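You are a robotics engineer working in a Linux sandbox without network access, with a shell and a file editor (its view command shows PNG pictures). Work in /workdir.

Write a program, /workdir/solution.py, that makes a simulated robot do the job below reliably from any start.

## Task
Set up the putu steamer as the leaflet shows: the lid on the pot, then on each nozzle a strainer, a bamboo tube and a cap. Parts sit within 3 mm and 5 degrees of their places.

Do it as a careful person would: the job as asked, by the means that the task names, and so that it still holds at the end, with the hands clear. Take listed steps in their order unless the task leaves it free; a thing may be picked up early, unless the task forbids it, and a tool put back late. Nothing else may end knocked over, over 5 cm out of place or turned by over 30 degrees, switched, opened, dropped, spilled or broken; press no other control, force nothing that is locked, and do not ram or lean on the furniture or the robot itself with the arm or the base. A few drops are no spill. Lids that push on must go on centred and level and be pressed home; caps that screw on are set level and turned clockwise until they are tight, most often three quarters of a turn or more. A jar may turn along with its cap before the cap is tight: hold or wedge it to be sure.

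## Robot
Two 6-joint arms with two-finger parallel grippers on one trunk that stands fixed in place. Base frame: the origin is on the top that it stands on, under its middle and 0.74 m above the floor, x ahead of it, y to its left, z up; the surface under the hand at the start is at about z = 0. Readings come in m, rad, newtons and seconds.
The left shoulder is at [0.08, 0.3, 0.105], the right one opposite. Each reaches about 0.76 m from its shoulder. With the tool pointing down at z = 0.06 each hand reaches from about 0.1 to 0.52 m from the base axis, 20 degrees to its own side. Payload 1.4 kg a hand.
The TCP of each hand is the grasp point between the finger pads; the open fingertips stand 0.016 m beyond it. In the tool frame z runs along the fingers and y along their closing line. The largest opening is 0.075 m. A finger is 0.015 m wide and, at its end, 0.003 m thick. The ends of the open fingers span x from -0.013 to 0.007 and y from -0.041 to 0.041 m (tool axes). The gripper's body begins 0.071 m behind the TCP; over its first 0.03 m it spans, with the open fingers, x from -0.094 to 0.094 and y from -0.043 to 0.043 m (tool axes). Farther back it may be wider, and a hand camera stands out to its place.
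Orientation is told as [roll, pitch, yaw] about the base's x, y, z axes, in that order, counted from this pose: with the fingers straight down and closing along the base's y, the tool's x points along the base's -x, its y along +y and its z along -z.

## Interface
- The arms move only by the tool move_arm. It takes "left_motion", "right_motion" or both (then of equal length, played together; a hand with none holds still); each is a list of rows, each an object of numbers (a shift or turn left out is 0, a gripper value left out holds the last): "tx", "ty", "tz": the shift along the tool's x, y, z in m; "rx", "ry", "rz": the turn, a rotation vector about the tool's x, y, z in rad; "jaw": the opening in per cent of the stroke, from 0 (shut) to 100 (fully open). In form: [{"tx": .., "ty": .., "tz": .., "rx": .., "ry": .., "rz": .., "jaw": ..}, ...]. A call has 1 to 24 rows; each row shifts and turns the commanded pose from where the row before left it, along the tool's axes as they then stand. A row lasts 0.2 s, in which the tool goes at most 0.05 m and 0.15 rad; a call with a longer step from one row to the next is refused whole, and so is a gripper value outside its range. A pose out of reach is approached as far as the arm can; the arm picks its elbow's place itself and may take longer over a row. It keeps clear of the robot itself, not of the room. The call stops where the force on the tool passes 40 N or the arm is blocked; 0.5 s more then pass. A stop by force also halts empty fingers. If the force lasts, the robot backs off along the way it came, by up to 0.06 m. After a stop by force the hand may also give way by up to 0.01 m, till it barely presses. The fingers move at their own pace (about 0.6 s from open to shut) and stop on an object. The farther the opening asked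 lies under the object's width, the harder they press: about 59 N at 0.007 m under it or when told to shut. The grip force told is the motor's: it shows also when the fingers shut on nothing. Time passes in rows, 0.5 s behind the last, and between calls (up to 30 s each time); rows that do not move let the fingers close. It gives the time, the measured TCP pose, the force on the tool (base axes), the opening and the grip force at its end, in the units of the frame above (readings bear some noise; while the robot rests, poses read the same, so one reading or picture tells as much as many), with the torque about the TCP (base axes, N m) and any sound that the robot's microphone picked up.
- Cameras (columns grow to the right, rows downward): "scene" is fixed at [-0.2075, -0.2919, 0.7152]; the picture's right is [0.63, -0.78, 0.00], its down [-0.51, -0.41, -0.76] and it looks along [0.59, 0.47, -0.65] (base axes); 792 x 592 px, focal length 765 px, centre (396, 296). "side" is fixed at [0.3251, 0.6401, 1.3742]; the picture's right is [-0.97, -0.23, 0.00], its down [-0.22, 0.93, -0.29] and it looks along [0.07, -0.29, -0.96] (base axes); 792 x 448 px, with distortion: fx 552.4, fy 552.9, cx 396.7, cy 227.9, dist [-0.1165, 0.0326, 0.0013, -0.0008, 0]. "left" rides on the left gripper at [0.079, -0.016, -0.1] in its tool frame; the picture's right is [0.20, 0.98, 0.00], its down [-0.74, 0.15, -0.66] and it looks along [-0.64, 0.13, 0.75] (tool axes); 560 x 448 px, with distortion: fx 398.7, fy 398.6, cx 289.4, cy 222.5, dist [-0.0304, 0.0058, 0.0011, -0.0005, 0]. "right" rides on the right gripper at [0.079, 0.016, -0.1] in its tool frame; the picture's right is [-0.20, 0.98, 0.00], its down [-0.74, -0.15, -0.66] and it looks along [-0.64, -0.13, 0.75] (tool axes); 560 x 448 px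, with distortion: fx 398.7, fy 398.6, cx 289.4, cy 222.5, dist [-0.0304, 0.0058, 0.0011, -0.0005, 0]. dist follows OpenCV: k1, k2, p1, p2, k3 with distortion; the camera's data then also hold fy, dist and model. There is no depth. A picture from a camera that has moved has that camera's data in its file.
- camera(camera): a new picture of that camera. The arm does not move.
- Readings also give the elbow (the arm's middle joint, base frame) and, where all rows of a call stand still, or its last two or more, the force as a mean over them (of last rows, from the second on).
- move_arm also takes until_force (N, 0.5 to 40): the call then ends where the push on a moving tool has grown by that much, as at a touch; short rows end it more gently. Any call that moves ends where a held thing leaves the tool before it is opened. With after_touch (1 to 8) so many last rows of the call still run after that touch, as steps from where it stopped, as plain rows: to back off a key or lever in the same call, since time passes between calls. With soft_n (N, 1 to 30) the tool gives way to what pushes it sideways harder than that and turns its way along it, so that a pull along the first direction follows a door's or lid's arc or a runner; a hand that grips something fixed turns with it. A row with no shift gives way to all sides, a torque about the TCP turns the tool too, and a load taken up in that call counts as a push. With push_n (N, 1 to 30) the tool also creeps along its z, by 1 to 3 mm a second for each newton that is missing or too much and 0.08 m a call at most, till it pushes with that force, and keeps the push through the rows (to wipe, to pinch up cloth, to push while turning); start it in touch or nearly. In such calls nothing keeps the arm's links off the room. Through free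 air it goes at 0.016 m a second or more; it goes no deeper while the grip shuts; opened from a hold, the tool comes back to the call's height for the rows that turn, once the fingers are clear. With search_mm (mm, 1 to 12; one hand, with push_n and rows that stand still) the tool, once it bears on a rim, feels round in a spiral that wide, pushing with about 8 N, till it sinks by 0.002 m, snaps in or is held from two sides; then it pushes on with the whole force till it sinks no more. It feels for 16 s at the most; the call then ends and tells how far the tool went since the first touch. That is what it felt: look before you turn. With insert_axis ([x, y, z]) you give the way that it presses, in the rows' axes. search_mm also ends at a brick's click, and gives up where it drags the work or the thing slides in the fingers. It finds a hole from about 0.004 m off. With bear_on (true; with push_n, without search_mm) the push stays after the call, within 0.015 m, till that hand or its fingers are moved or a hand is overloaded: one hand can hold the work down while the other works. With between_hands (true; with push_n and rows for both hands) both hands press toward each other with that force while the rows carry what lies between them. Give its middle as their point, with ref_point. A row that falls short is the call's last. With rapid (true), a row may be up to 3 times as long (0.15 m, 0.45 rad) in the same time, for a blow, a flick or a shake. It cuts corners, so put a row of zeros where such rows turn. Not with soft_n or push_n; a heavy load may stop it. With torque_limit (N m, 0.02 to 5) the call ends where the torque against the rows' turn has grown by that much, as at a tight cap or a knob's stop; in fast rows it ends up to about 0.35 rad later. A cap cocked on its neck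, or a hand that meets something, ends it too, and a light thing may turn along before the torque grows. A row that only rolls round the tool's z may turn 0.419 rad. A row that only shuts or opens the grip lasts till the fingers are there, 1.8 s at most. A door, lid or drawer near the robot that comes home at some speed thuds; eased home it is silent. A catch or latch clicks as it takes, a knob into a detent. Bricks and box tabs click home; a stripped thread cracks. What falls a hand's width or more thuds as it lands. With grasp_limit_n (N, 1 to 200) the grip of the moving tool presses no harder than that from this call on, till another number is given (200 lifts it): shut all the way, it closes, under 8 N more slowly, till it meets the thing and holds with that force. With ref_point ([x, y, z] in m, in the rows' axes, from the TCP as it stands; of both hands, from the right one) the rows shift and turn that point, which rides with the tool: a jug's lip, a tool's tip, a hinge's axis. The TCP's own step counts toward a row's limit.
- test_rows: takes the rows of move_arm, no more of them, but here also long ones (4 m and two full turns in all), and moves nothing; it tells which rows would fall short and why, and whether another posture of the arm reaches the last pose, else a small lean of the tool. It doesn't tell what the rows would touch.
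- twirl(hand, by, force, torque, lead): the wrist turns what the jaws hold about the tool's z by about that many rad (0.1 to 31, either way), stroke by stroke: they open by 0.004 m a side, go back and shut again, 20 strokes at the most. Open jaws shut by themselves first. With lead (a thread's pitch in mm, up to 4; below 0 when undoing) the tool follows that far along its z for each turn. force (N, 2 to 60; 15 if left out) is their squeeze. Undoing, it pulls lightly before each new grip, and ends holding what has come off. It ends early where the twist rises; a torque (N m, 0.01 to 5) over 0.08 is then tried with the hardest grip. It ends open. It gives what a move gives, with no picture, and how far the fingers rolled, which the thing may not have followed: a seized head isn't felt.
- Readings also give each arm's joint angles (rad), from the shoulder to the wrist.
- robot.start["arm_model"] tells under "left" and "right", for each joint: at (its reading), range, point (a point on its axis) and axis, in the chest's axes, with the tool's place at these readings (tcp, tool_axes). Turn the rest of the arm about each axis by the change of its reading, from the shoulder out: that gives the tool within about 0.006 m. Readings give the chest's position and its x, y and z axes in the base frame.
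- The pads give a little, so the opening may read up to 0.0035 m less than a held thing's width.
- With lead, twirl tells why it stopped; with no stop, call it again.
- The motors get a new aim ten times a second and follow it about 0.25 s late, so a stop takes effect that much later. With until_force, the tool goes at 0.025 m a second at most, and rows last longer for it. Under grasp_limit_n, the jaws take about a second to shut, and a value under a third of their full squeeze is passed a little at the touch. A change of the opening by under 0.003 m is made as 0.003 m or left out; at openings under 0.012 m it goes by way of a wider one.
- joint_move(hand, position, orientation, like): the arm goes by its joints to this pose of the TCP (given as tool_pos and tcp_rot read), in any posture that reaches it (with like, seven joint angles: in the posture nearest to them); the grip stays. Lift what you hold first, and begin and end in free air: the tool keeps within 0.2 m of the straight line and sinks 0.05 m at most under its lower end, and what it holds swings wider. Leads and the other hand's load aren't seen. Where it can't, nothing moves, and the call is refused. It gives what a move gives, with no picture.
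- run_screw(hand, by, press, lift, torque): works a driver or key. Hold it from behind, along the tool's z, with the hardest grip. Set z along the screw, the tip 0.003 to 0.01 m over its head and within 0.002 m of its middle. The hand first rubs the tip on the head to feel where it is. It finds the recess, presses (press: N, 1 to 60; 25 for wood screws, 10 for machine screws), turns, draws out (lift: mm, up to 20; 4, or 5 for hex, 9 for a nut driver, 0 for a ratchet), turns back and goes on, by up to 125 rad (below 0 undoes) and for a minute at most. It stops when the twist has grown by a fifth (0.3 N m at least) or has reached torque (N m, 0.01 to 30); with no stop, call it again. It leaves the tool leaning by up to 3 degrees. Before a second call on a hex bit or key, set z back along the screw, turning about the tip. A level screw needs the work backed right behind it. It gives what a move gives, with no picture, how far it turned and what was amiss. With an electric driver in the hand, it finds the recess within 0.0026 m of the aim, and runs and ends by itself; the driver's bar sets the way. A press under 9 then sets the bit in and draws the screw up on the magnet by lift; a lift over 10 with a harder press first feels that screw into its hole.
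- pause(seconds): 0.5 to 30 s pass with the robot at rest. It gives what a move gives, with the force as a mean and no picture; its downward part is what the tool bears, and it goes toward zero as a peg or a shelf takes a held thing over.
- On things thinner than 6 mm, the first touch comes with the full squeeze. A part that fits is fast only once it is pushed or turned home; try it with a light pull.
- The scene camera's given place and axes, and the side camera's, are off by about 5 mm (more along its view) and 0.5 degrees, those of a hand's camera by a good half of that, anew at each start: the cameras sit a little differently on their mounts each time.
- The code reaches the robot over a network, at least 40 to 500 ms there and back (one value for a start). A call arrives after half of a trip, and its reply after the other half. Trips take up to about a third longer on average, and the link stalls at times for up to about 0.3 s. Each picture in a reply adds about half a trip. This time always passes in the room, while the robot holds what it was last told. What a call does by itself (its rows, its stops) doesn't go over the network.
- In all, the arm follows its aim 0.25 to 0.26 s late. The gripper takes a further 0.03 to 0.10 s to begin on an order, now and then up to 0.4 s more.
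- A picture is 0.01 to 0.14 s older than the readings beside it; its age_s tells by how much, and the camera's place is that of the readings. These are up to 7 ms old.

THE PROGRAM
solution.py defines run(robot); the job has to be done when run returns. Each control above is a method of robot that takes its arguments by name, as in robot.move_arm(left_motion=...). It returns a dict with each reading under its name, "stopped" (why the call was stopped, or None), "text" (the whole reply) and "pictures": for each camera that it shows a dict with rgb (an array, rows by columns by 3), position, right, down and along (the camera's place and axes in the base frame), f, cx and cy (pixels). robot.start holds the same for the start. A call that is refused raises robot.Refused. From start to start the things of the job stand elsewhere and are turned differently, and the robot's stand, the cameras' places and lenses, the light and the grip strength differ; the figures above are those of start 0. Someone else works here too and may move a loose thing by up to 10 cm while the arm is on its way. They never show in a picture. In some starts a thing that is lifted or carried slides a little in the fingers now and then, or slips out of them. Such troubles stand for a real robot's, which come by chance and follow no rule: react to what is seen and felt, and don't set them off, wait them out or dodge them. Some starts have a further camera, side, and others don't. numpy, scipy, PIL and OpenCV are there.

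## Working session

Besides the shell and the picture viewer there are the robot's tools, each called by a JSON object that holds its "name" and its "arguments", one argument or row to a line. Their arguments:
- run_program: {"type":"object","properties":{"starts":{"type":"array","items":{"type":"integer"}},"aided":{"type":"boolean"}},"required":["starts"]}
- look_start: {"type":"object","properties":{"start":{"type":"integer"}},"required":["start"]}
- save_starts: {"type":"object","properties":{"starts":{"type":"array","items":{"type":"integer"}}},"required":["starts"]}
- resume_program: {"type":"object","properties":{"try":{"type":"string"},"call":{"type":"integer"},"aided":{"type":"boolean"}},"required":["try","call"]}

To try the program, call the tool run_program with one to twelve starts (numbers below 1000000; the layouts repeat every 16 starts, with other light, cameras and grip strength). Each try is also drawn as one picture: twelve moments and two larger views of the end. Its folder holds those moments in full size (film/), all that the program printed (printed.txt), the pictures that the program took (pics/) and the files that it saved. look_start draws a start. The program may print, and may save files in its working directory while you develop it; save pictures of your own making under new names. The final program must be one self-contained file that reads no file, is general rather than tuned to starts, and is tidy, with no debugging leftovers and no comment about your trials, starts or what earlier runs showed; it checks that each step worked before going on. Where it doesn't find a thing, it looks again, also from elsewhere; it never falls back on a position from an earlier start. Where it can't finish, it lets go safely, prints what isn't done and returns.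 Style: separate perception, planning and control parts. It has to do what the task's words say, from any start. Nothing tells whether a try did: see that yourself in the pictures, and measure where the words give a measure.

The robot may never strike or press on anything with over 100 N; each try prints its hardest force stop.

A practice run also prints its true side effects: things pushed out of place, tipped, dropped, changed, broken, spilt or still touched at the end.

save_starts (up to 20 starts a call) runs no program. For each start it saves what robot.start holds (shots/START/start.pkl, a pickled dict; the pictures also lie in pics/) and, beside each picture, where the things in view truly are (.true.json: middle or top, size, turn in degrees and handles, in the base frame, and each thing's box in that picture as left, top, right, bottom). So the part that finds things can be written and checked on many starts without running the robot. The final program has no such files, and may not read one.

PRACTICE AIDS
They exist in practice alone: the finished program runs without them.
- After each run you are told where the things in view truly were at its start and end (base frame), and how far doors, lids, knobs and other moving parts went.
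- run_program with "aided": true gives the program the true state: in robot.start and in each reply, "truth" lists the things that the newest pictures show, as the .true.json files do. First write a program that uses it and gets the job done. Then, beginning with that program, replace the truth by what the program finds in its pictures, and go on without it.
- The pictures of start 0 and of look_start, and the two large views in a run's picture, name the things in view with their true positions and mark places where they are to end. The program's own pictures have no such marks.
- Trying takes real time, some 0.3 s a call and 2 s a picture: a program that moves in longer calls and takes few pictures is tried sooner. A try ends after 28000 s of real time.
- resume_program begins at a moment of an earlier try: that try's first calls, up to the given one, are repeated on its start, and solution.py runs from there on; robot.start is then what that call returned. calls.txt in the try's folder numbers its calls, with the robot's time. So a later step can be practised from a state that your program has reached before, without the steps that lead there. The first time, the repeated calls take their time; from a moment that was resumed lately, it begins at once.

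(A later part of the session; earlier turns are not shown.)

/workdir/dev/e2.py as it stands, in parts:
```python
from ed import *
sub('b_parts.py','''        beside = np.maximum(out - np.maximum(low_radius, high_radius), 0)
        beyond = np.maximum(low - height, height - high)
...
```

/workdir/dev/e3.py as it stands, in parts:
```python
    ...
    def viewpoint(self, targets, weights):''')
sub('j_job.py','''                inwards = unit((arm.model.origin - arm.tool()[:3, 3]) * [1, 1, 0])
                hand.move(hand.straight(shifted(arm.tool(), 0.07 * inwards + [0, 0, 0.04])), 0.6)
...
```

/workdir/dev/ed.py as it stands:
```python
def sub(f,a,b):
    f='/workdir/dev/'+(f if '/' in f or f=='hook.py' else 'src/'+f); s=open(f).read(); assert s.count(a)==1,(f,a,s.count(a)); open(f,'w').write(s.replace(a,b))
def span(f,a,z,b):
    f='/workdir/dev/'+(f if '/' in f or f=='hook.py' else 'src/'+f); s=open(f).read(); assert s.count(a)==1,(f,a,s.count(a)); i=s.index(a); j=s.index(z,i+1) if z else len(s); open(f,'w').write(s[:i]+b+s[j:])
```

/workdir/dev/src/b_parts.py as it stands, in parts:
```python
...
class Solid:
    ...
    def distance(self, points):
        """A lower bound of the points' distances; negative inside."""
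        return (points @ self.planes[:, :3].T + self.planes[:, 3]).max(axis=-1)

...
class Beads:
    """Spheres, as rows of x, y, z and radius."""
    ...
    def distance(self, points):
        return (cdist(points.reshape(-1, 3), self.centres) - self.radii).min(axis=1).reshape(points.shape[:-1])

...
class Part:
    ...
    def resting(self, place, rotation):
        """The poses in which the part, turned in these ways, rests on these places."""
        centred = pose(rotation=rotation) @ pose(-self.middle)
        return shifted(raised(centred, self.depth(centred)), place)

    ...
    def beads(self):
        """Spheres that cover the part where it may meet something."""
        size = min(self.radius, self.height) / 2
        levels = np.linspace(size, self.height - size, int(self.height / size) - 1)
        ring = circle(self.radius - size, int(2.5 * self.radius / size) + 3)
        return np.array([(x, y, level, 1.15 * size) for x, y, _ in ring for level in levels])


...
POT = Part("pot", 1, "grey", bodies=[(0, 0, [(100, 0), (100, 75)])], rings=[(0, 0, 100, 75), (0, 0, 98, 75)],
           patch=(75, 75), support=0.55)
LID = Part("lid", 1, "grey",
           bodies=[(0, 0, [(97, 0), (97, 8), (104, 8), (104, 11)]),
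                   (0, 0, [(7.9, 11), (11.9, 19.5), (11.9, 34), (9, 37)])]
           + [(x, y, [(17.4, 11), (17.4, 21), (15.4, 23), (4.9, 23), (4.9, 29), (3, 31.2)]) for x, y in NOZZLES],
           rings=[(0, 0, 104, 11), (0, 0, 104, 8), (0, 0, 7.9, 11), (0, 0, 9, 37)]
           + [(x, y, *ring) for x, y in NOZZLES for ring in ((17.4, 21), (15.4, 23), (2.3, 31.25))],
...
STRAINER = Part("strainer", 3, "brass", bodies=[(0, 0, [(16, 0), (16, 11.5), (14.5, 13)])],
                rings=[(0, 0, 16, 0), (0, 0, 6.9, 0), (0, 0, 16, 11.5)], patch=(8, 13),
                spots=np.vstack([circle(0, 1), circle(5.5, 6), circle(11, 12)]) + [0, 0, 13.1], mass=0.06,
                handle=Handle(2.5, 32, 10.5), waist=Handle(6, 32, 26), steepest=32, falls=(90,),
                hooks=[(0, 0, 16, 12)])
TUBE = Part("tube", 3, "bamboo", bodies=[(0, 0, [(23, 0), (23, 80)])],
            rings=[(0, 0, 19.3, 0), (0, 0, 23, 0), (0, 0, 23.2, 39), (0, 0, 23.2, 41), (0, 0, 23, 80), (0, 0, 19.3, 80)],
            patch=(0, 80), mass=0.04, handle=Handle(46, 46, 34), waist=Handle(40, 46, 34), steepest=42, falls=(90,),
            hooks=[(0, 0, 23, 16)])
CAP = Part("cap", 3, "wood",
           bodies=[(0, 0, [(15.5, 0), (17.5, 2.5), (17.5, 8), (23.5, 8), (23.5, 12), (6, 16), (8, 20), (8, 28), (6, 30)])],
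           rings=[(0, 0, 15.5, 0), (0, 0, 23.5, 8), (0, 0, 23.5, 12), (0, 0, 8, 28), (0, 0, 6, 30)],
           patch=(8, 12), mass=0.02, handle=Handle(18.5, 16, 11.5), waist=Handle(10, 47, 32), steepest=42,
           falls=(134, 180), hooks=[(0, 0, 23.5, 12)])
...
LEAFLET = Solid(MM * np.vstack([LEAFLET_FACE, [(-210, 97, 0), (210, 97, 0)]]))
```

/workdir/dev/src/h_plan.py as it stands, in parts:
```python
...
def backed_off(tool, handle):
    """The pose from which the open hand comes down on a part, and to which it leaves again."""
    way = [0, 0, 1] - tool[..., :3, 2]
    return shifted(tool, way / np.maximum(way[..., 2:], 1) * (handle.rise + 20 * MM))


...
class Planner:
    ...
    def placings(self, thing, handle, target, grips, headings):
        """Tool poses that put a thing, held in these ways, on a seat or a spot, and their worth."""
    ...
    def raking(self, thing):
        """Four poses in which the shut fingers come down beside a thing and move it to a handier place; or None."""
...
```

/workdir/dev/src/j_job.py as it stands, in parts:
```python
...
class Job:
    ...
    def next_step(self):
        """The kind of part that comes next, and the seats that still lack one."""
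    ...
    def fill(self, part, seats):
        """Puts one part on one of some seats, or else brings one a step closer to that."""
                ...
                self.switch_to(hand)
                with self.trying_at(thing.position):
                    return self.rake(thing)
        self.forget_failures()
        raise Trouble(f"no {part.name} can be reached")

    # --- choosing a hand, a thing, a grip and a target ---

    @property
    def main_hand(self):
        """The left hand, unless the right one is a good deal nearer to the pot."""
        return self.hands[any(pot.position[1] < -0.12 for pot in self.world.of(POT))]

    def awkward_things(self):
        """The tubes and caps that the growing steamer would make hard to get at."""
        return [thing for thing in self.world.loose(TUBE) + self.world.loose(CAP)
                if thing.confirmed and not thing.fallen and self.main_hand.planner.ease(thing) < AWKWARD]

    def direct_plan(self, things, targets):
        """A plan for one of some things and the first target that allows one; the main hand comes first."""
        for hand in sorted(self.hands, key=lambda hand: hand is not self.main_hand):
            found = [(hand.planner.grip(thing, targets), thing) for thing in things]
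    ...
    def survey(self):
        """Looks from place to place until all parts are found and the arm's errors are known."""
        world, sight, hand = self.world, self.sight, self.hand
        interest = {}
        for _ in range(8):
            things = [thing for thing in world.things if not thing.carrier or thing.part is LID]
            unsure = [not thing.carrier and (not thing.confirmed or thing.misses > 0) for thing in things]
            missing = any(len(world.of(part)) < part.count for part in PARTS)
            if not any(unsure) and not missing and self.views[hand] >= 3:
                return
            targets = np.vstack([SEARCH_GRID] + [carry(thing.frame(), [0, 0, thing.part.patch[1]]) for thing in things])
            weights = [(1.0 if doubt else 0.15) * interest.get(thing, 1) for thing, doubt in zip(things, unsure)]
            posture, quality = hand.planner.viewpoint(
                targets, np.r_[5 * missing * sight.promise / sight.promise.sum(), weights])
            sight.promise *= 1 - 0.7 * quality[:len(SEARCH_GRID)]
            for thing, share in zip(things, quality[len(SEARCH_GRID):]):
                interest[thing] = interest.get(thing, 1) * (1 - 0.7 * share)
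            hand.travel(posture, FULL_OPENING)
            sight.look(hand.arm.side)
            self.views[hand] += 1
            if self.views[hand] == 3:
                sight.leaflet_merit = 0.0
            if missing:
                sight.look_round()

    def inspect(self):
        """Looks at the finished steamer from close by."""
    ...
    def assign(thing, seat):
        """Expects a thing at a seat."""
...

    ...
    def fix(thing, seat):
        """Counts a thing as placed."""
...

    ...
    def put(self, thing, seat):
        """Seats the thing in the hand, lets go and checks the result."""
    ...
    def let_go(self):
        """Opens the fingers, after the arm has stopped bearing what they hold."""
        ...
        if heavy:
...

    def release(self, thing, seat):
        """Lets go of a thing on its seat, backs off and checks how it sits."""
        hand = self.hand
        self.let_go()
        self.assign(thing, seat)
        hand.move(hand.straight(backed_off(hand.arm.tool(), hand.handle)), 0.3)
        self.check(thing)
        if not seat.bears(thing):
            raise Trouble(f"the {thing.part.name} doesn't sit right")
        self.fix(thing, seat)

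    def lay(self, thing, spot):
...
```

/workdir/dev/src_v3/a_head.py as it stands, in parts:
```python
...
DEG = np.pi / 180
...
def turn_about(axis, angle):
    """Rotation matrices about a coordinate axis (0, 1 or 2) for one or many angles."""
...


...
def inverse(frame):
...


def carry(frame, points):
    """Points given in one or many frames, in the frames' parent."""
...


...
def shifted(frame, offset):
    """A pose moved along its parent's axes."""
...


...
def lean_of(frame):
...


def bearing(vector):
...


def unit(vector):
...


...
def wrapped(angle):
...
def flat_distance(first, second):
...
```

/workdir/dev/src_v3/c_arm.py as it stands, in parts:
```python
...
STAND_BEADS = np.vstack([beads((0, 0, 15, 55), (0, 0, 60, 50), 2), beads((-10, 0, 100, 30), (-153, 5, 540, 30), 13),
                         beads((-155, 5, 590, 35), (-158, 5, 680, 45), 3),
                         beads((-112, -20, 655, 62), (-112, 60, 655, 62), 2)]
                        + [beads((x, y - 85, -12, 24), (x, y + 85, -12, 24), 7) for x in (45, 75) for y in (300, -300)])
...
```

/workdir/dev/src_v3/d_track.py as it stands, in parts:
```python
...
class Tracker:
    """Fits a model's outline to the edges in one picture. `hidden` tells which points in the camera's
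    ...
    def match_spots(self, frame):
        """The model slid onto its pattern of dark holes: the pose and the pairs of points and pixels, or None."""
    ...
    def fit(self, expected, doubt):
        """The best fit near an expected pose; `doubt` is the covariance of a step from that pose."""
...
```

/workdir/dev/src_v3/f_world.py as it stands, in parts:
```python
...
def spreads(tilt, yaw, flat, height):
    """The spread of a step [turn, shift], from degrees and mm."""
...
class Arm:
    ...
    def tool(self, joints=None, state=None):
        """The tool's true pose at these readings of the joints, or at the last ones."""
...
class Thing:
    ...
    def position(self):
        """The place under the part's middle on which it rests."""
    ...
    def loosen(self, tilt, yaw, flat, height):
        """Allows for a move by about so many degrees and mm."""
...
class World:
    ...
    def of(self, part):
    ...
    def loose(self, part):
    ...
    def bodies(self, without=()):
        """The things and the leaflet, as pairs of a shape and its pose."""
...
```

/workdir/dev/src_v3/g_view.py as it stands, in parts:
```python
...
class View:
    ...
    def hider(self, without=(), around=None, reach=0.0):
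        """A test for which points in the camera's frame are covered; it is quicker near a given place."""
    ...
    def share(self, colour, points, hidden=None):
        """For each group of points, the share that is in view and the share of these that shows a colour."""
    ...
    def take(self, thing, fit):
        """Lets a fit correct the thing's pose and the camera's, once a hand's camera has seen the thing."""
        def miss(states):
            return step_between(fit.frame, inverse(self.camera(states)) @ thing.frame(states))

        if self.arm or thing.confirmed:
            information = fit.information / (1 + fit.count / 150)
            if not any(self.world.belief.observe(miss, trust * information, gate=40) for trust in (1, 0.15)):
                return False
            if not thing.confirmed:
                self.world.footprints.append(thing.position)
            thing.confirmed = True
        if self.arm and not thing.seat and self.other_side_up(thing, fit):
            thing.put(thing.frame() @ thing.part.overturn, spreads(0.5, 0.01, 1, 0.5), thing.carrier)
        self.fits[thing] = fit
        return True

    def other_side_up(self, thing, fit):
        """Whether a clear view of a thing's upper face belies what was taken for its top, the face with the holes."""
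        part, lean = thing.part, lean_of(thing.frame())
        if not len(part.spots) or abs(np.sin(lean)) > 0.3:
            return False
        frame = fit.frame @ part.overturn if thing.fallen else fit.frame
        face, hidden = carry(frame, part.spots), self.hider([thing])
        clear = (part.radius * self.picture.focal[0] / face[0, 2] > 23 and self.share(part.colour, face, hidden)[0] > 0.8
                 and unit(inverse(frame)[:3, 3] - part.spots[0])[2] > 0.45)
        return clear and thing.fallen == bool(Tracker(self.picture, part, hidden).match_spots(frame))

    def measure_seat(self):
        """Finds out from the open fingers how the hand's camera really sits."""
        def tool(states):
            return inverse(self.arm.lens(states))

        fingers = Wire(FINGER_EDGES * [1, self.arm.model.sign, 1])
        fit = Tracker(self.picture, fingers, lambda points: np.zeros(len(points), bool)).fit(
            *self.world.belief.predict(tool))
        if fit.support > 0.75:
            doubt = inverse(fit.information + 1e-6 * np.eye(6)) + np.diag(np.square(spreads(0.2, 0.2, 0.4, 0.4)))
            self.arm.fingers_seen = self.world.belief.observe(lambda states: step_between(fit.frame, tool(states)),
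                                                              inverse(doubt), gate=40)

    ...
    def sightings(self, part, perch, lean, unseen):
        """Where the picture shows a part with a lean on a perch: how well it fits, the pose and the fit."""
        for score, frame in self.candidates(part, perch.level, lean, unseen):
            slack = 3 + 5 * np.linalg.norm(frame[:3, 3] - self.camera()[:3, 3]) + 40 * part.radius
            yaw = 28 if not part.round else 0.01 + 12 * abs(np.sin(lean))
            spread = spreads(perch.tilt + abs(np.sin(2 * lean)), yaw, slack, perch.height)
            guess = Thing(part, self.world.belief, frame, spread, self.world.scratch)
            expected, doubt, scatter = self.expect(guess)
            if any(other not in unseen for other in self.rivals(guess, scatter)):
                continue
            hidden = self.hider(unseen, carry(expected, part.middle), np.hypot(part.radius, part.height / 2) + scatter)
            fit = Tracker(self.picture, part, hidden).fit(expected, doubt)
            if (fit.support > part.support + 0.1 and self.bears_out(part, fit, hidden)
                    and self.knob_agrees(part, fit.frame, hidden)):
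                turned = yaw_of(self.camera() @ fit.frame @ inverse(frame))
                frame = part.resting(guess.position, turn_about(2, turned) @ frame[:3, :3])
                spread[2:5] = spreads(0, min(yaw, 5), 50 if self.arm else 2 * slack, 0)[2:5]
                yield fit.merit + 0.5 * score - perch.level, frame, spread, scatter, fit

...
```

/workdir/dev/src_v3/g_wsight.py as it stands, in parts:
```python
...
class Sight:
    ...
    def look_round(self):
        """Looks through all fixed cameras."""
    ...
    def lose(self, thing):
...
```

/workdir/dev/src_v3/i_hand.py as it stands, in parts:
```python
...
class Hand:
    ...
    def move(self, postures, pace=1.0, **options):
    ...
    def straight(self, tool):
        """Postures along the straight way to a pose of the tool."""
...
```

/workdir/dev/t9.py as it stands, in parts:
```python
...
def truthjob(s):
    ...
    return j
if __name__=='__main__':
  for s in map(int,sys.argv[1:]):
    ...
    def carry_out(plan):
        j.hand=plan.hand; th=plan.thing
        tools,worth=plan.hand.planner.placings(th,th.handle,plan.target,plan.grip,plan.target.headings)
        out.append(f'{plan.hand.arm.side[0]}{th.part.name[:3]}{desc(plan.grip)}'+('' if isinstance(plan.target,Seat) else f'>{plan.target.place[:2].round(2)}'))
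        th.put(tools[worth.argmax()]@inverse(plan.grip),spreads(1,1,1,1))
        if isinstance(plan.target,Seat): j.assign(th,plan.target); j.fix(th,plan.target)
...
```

View /workdir/v/a.png

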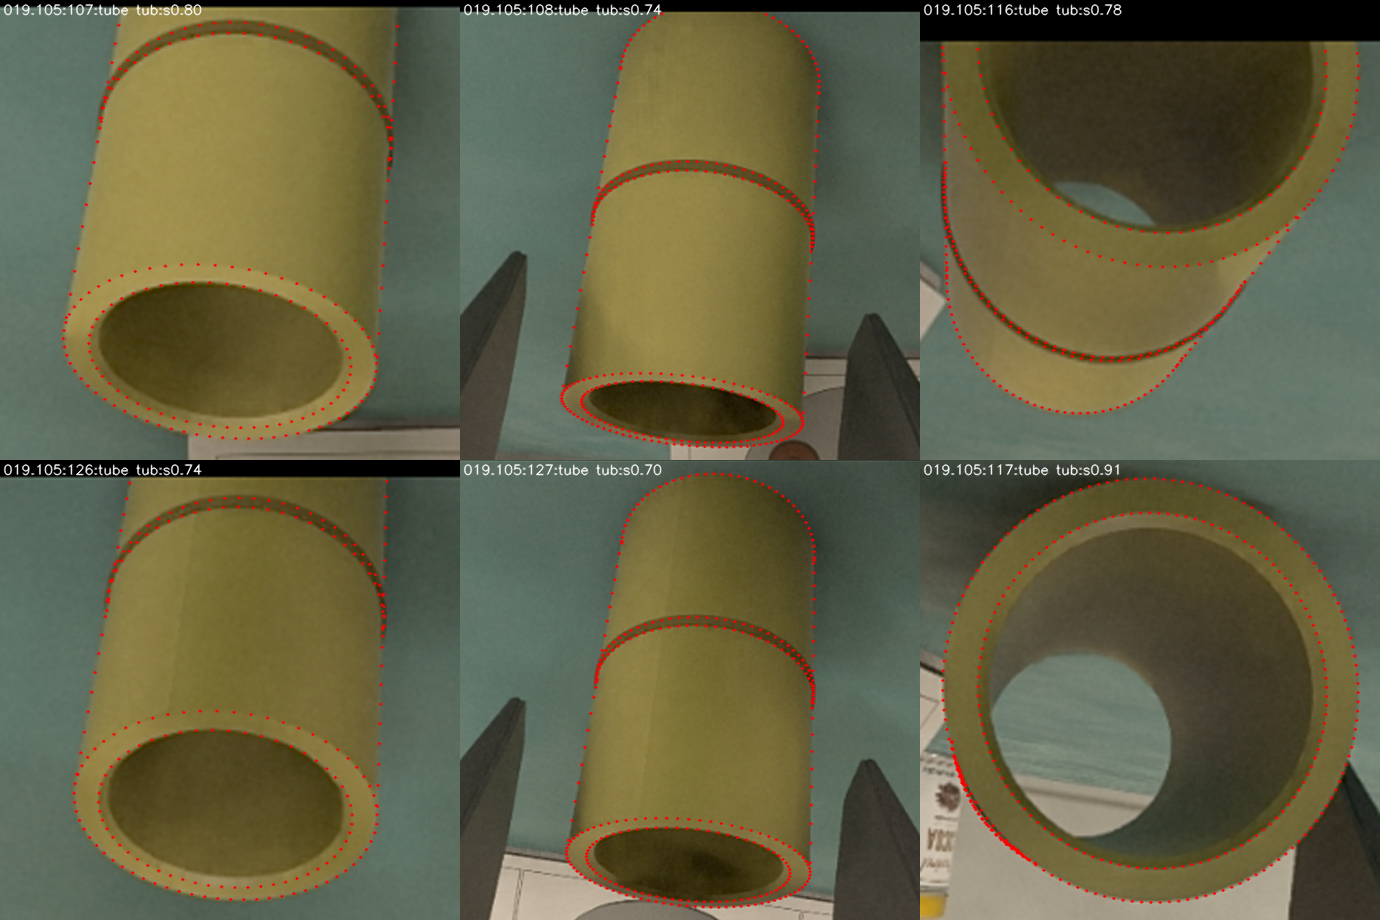

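```bash
cd /workdir/dev; cat > e5.py <<'E'
from ed import *
sub('b_parts.py','steepest=32, falls=(90,),','steepest=32, falls=(87,),')
sub('g_view.py','spreads(perch.tilt + abs(np.sin(2 * lean)), yaw, slack, perch.height)','spreads(perch.tilt + 3 * abs(np.sin(lean)), yaw, slack, perch.height)')
sub('g_view.py','''            thing.put(thing.frame() @ thing.part.overturn, spreads(0.5, 0.01, 1, 0.5), thing.carrier)
''','''            thing.put(thing.frame() @ thing.part.overturn, spreads(0.5, 0.01, 1, 0.5), thing.carrier)
            thing.loosen(6 * thing.on_side, 4 * thing.on_side, 0, 0)
''')
span('g_view.py','''    def other_side_up(self, thing, fit):''','''    def measure_seat''','''    def other_side_up(self, thing, fit):
        """Whether a clear view of one of a thing's faces belies what was taken for its top, the face with the holes."""
        part = thing.part
        if not len(part.spots):
            return False
        top_shows = inverse(fit.frame)[2, 3] > part.middle[2]
        frame = fit.frame if top_shows else fit.frame @ part.overturn
        face, hidden = carry(frame, part.spots), self.hider([thing])
        clear = (part.radius * self.picture.focal[0] / face[0, 2] > 23
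                 and self.share(part.colour, face, hidden)[0] > 0.8
                 and unit(inverse(frame)[:3, 3] - part.spots[0])[2] > 0.45)
        return clear and top_shows != bool(Tracker(self.picture, part, hidden).match_spots(frame))

''')
sub('f_world.py','''    @property
    def handle(self):''','''    @property
    def on_side(self):
        return np.sin(lean_of(self.frame())) > 0.3

    @property
    def handle(self):''')
sub('j_job.py','''        self.let_go()
        self.sight.lose(thing)
        hand.move(hand.straight(backed_off(hand.arm.tool(), hand.handle)), 0.3)
''','''        self.let_go()
        if thing.part is STRAINER and abs(lean_of(thing.frame()) - STRAINER.falls[0]) < 10 * DEG:
            # It stays on its edge, and a new sighting from above wouldn't tell its faces apart.
            thing.put(thing.frame(), spreads(4, 4, 3, 2))
        else:
            self.sight.lose(thing)
        hand.move(hand.straight(backed_off(hand.arm.tool(), hand.handle)), 0.3)
''')
sub('j_job.py','''            if missing:
                sight.look_round()
''','''            if missing:
                sight.look_round()
        sight.upset |= missing
''')
E
python e5.py; ./build.sh; cat > t16.py <<'E'
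from t9 import *
def ideal(j,out):
    def carry_out(plan):
        j.hand=plan.hand; th=plan.thing; p=th.part
        tools,worth=plan.hand.planner.placings(th,th.handle,plan.target,plan.grip,plan.target.headings)
        f=tools[worth.argmax()]@inverse(plan.grip)
        out.append(f'{plan.hand.arm.side[0]}'+('S' if isinstance(plan.target,Seat) else f'>L{plan.target.lean/DEG:.0f}'))
        if not isinstance(plan.target,Seat):
            l=lean_of(f)/DEG; new={STRAINER:(0 if l<58 else 87 if l<108 else 180),TUBE:(0 if l<25 or l>155 else 90),CAP:(0 if l<60 else 134 if l<160 else 180),LID:0}[p]
            f=p.resting(plan.target.place,turn_about(2,bearing(f[:3,2]))@turn_about(1,new*DEG))
        th.put(f,spreads(1,1,1,1))
        if isinstance(plan.target,Seat): j.assign(th,plan.target); j.fix(th,plan.target)
    def rake(th):
        way=j.hand.planner.raking(th); d=way[2][:3,3]-way[1][:3,3]; out.append('rake'+j.hand.arm.side[0])
        th.put(shifted(th.frame(),d*.8*[1,1,0]),spreads(.1,1,1,.1))
    j.carry_out=carry_out; j.switch_to=lambda h:setattr(j,'hand',h); j.rake=rake
def case(seed,part,lean):
    rng=np.random.default_rng(seed); s=seed%16; j=truthjob(s); w=j.world; pot=w.of(POT)[0]; lid=w.of(LID)[0]
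    seat=j.next_step()[1][0]; j.assign(lid,seat); j.fix(lid,seat)
    k=rng.integers(3)
    while True:
        p,seats=j.next_step()
        if p is part and 3-len(seats)==k: break
        seat=max(seats,key=lambda q:flat_distance(q.place,[.06,.3])); L=w.loose(p); th=L[rng.integers(len(L))]; j.assign(th,seat); j.fix(th,seat)
    L=w.loose(part); th=L[0]
    for o in L[1:]: o.confirmed=True
    a=th.position.copy()
    while True:
        c=a+(pot.position-a)*rng.random()+rng.normal(size=3)*.06*[1,1,0]; c[2]=0
        f=part.resting(c,turn_about(2,rng.uniform(0,6.3))@turn_about(1,lean*DEG)); b=part.beads(); P=carry(f,b[:,:3])
        if c[0]>.06 and all((sh.distance(carry(inverse(fr),P))-b[:,3]/1.15).min()>0 for sh,fr in w.bodies([th])+[(Beads(STAND_BEADS),np.eye(4))]) and all(flat_distance(c,q.model.origin)>.09 for q in w.arms.values()): break
    th.put(f,spreads(.1,1,1,.1))
    for o in L[1:]:
        seat=max(j.next_step()[1],key=lambda q:flat_distance(q.place,[.06,.3])); j.assign(o,seat); j.fix(o,seat)
    return j,th
if __name__=='__main__':
  part={'t':TUBE,'s':STRAINER,'c':CAP}[sys.argv[1]]; lean=float(sys.argv[2]); bad=0; n=0; T=time.time(); rk=0
  for seed in eval(sys.argv[3]):
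    j,th=case(seed,part,lean); out=[]; ideal(j,out); j.awkward_things=lambda:[]; c=th.position.copy(); pot=j.world.of(POT)[0].position; ax=th.frame()[:3,2]; n+=1
    try:
        for _ in range(7):
            if th.seat: break
            j.fill(*j.next_step())
    except Trouble as e: out.append('TROUBLE')
    rk+=any('rake' in o for o in out)
    if not th.seat: bad+=1; print(seed,c[:2].round(2),f'pot {flat_distance(c,pot):.3f} at {wrapped(bearing(c-pot)-bearing(pot-[.06,.3,0]))/DEG:.0f} axis-vs-radial {abs(wrapped(bearing(ax)-bearing(c-pot)))/DEG:.0f} leaf {LEAFLET.distance(carry(inverse(j.world.leaflet),c)):.2f}',*out,flush=True)
  print(part.name,lean,'bad',bad,'of',n,'raked',rk,f'{time.time()-T:.0f}s')
E
timeout 570 python t16.py t 90 "range(0,32)" > a.txt 2>&1 & timeout 570 python t16.py t 90 "range(32,64)" > b.txt 2>&1; wait; cat a.txt b.txt
```

```text
2 [0.52 0.07] pot 0.166 at -34 axis-vs-radial 70 leaf 0.05 TROUBLE
3 [0.61 0.28] pot 0.159 at -1 axis-vs-radial 158 leaf 0.09 TROUBLE
8 [0.6 0.2] pot 0.216 at 1 axis-vs-radial 76 leaf 0.11 TROUBLE
24 [0.29 0.13] pot 0.150 at -121 axis-vs-radial 88 leaf 0.26 TROUBLE
28 [0.38 0.15] pot 0.124 at -98 axis-vs-radial 92 leaf 0.17 TROUBLE
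tube 90.0 bad 5 of 32 raked 0 48s
46 [ 0.43 -0.04] pot 0.242 at -59 axis-vs-radial 55 leaf 0.04 TROUBLE
48 [0.35 0.27] pot 0.151 at 126 axis-vs-radial 65 leaf 0.32 TROUBLE
56 [0.48 0.1 ] pot 0.162 at -45 axis-vs-radial 105 leaf 0.12 TROUBLE
tube 90.0 bad 3 of 32 raked 0 41s
```

```bash
cd /workdir/dev; ls; wc -l src/*.py; cat build.sh; cat t16.py
```

```text
a.txt
b.txt
base.py
build.sh
cal.pkl
crop.py
e1.py
e2.py
e3.py
e4.py
e5.py
ed.py
fake.py
fing.pkl
g1.py
g2.py
g3.py
geo.py
h.py
hook.py
k0.py
lib.py
lid.pkl
rep.py
s1.py
s2.py
s3.py
s4.py
s5.py
s6.py
show1.py
src
src_v1
src_v2
src_v3
t1.py
t10.py
t11.py
t12.py
t13.py
t14.py
t15.py
t16.py
t2.py
t3.py
t4.py
t5.py
t6.py
t7.py
t8.py
t9.py
t9a.txt
t9b.txt
tilts.py
vl.py
   127 src/a_head.py
   197 src/b_parts.py
   135 src/c_arm.py
   244 src/d_track.py
   258 src/f_world.py
   325 src/g_view.py
    99 src/g_wsight.py
   390 src/h_plan.py
   134 src/i_hand.py
   494 src/j_job.py
  2403 total
#!/bin/bash
cd /workdir/dev
cat src/*.py > ../solution.py
[ "$1" = final ] || cat hook.py >> ../solution.py
for a in "$@"; do
[ "$a" = noside ] && sed -i "s/^_NOSIDE=False/_NOSIDE=True/" ../solution.py
[[ "$a" == drop=* ]] && sed -i "s/^_DROP={}/_DROP=dict(${a#drop=})/" ../solution.py
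done
python -c "import ast;ast.parse(open('../solution.py').read())"
from t9 import *
def ideal(j,out):
    def carry_out(plan):
        j.hand=plan.hand; th=plan.thing; p=th.part
        tools,worth=plan.hand.planner.placings(th,th.handle,plan.target,plan.grip,plan.target.headings)
        f=tools[worth.argmax()]@inverse(plan.grip)
        out.append(f'{plan.hand.arm.side[0]}'+('S' if isinstance(plan.target,Seat) else f'>L{plan.target.lean/DEG:.0f}'))
        if not isinstance(plan.target,Seat):
            l=lean_of(f)/DEG; new={STRAINER:(0 if l<58 else 87 if l<108 else 180),TUBE:(0 if l<25 or l>155 else 90),CAP:(0 if l<60 else 134 if l<160 else 180),LID:0}[p]
            f=p.resting(plan.target.place,turn_about(2,bearing(f[:3,2]))@turn_about(1,new*DEG))
        th.put(f,spreads(1,1,1,1))
        if isinstance(plan.target,Seat): j.assign(th,plan.target); j.fix(th,plan.target)
    def rake(th):
        way=j.hand.planner.raking(th); d=way[2][:3,3]-way[1][:3,3]; out.append('rake'+j.hand.arm.side[0])
        th.put(shifted(th.frame(),d*.8*[1,1,0]),spreads(.1,1,1,.1))
    j.carry_out=carry_out; j.switch_to=lambda h:setattr(j,'hand',h); j.rake=rake
def case(seed,part,lean):
    rng=np.random.default_rng(seed); s=seed%16; j=truthjob(s); w=j.world; pot=w.of(POT)[0]; lid=w.of(LID)[0]
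    seat=j.next_step()[1][0]; j.assign(lid,seat); j.fix(lid,seat)
    k=rng.integers(3)
    while True:
        p,seats=j.next_step()
        if p is part and 3-len(seats)==k: break
        seat=max(seats,key=lambda q:flat_distance(q.place,[.06,.3])); L=w.loose(p); th=L[rng.integers(len(L))]; j.assign(th,seat); j.fix(th,seat)
    L=w.loose(part); th=L[0]
    for o in L[1:]: o.confirmed=True
    a=th.position.copy()
    while True:
        c=a+(pot.position-a)*rng.random()+rng.normal(size=3)*.06*[1,1,0]; c[2]=0
        f=part.resting(c,turn_about(2,rng.uniform(0,6.3))@turn_about(1,lean*DEG)); b=part.beads(); P=carry(f,b[:,:3])
        if c[0]>.06 and all((sh.distance(carry(inverse(fr),P))-b[:,3]/1.15).min()>0 for sh,fr in w.bodies([th])+[(Beads(STAND_BEADS),np.eye(4))]) and all(flat_distance(c,q.model.origin)>.09 for q in w.arms.values()): break
    th.put(f,spreads(.1,1,1,.1))
    for o in L[1:]:
        seat=max(j.next_step()[1],key=lambda q:flat_distance(q.place,[.06,.3])); j.assign(o,seat); j.fix(o,seat)
    return j,th
if __name__=='__main__':
  part={'t':TUBE,'s':STRAINER,'c':CAP}[sys.argv[1]]; lean=float(sys.argv[2]); bad=0; n=0; T=time.time(); rk=0
  for seed in eval(sys.argv[3]):
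    j,th=case(seed,part,lean); out=[]; ideal(j,out); j.awkward_things=lambda:[]; c=th.position.copy(); pot=j.world.of(POT)[0].position; ax=th.frame()[:3,2]; n+=1
    try:
        for _ in range(7):
            if th.seat: break
            j.fill(*j.next_step())
    except Trouble as e: out.append('TROUBLE')
    rk+=any('rake' in o for o in out)
    if not th.seat: bad+=1; print(seed,c[:2].round(2),f'pot {flat_distance(c,pot):.3f} at {wrapped(bearing(c-pot)-bearing(pot-[.06,.3,0]))/DEG:.0f} axis-vs-radial {abs(wrapped(bearing(ax)-bearing(c-pot)))/DEG:.0f} leaf {LEAFLET.distance(carry(inverse(j.world.leaflet),c)):.2f}',*out,flush=True)
  print(part.name,lean,'bad',bad,'of',n,'raked',rk,f'{time.time()-T:.0f}s')
```

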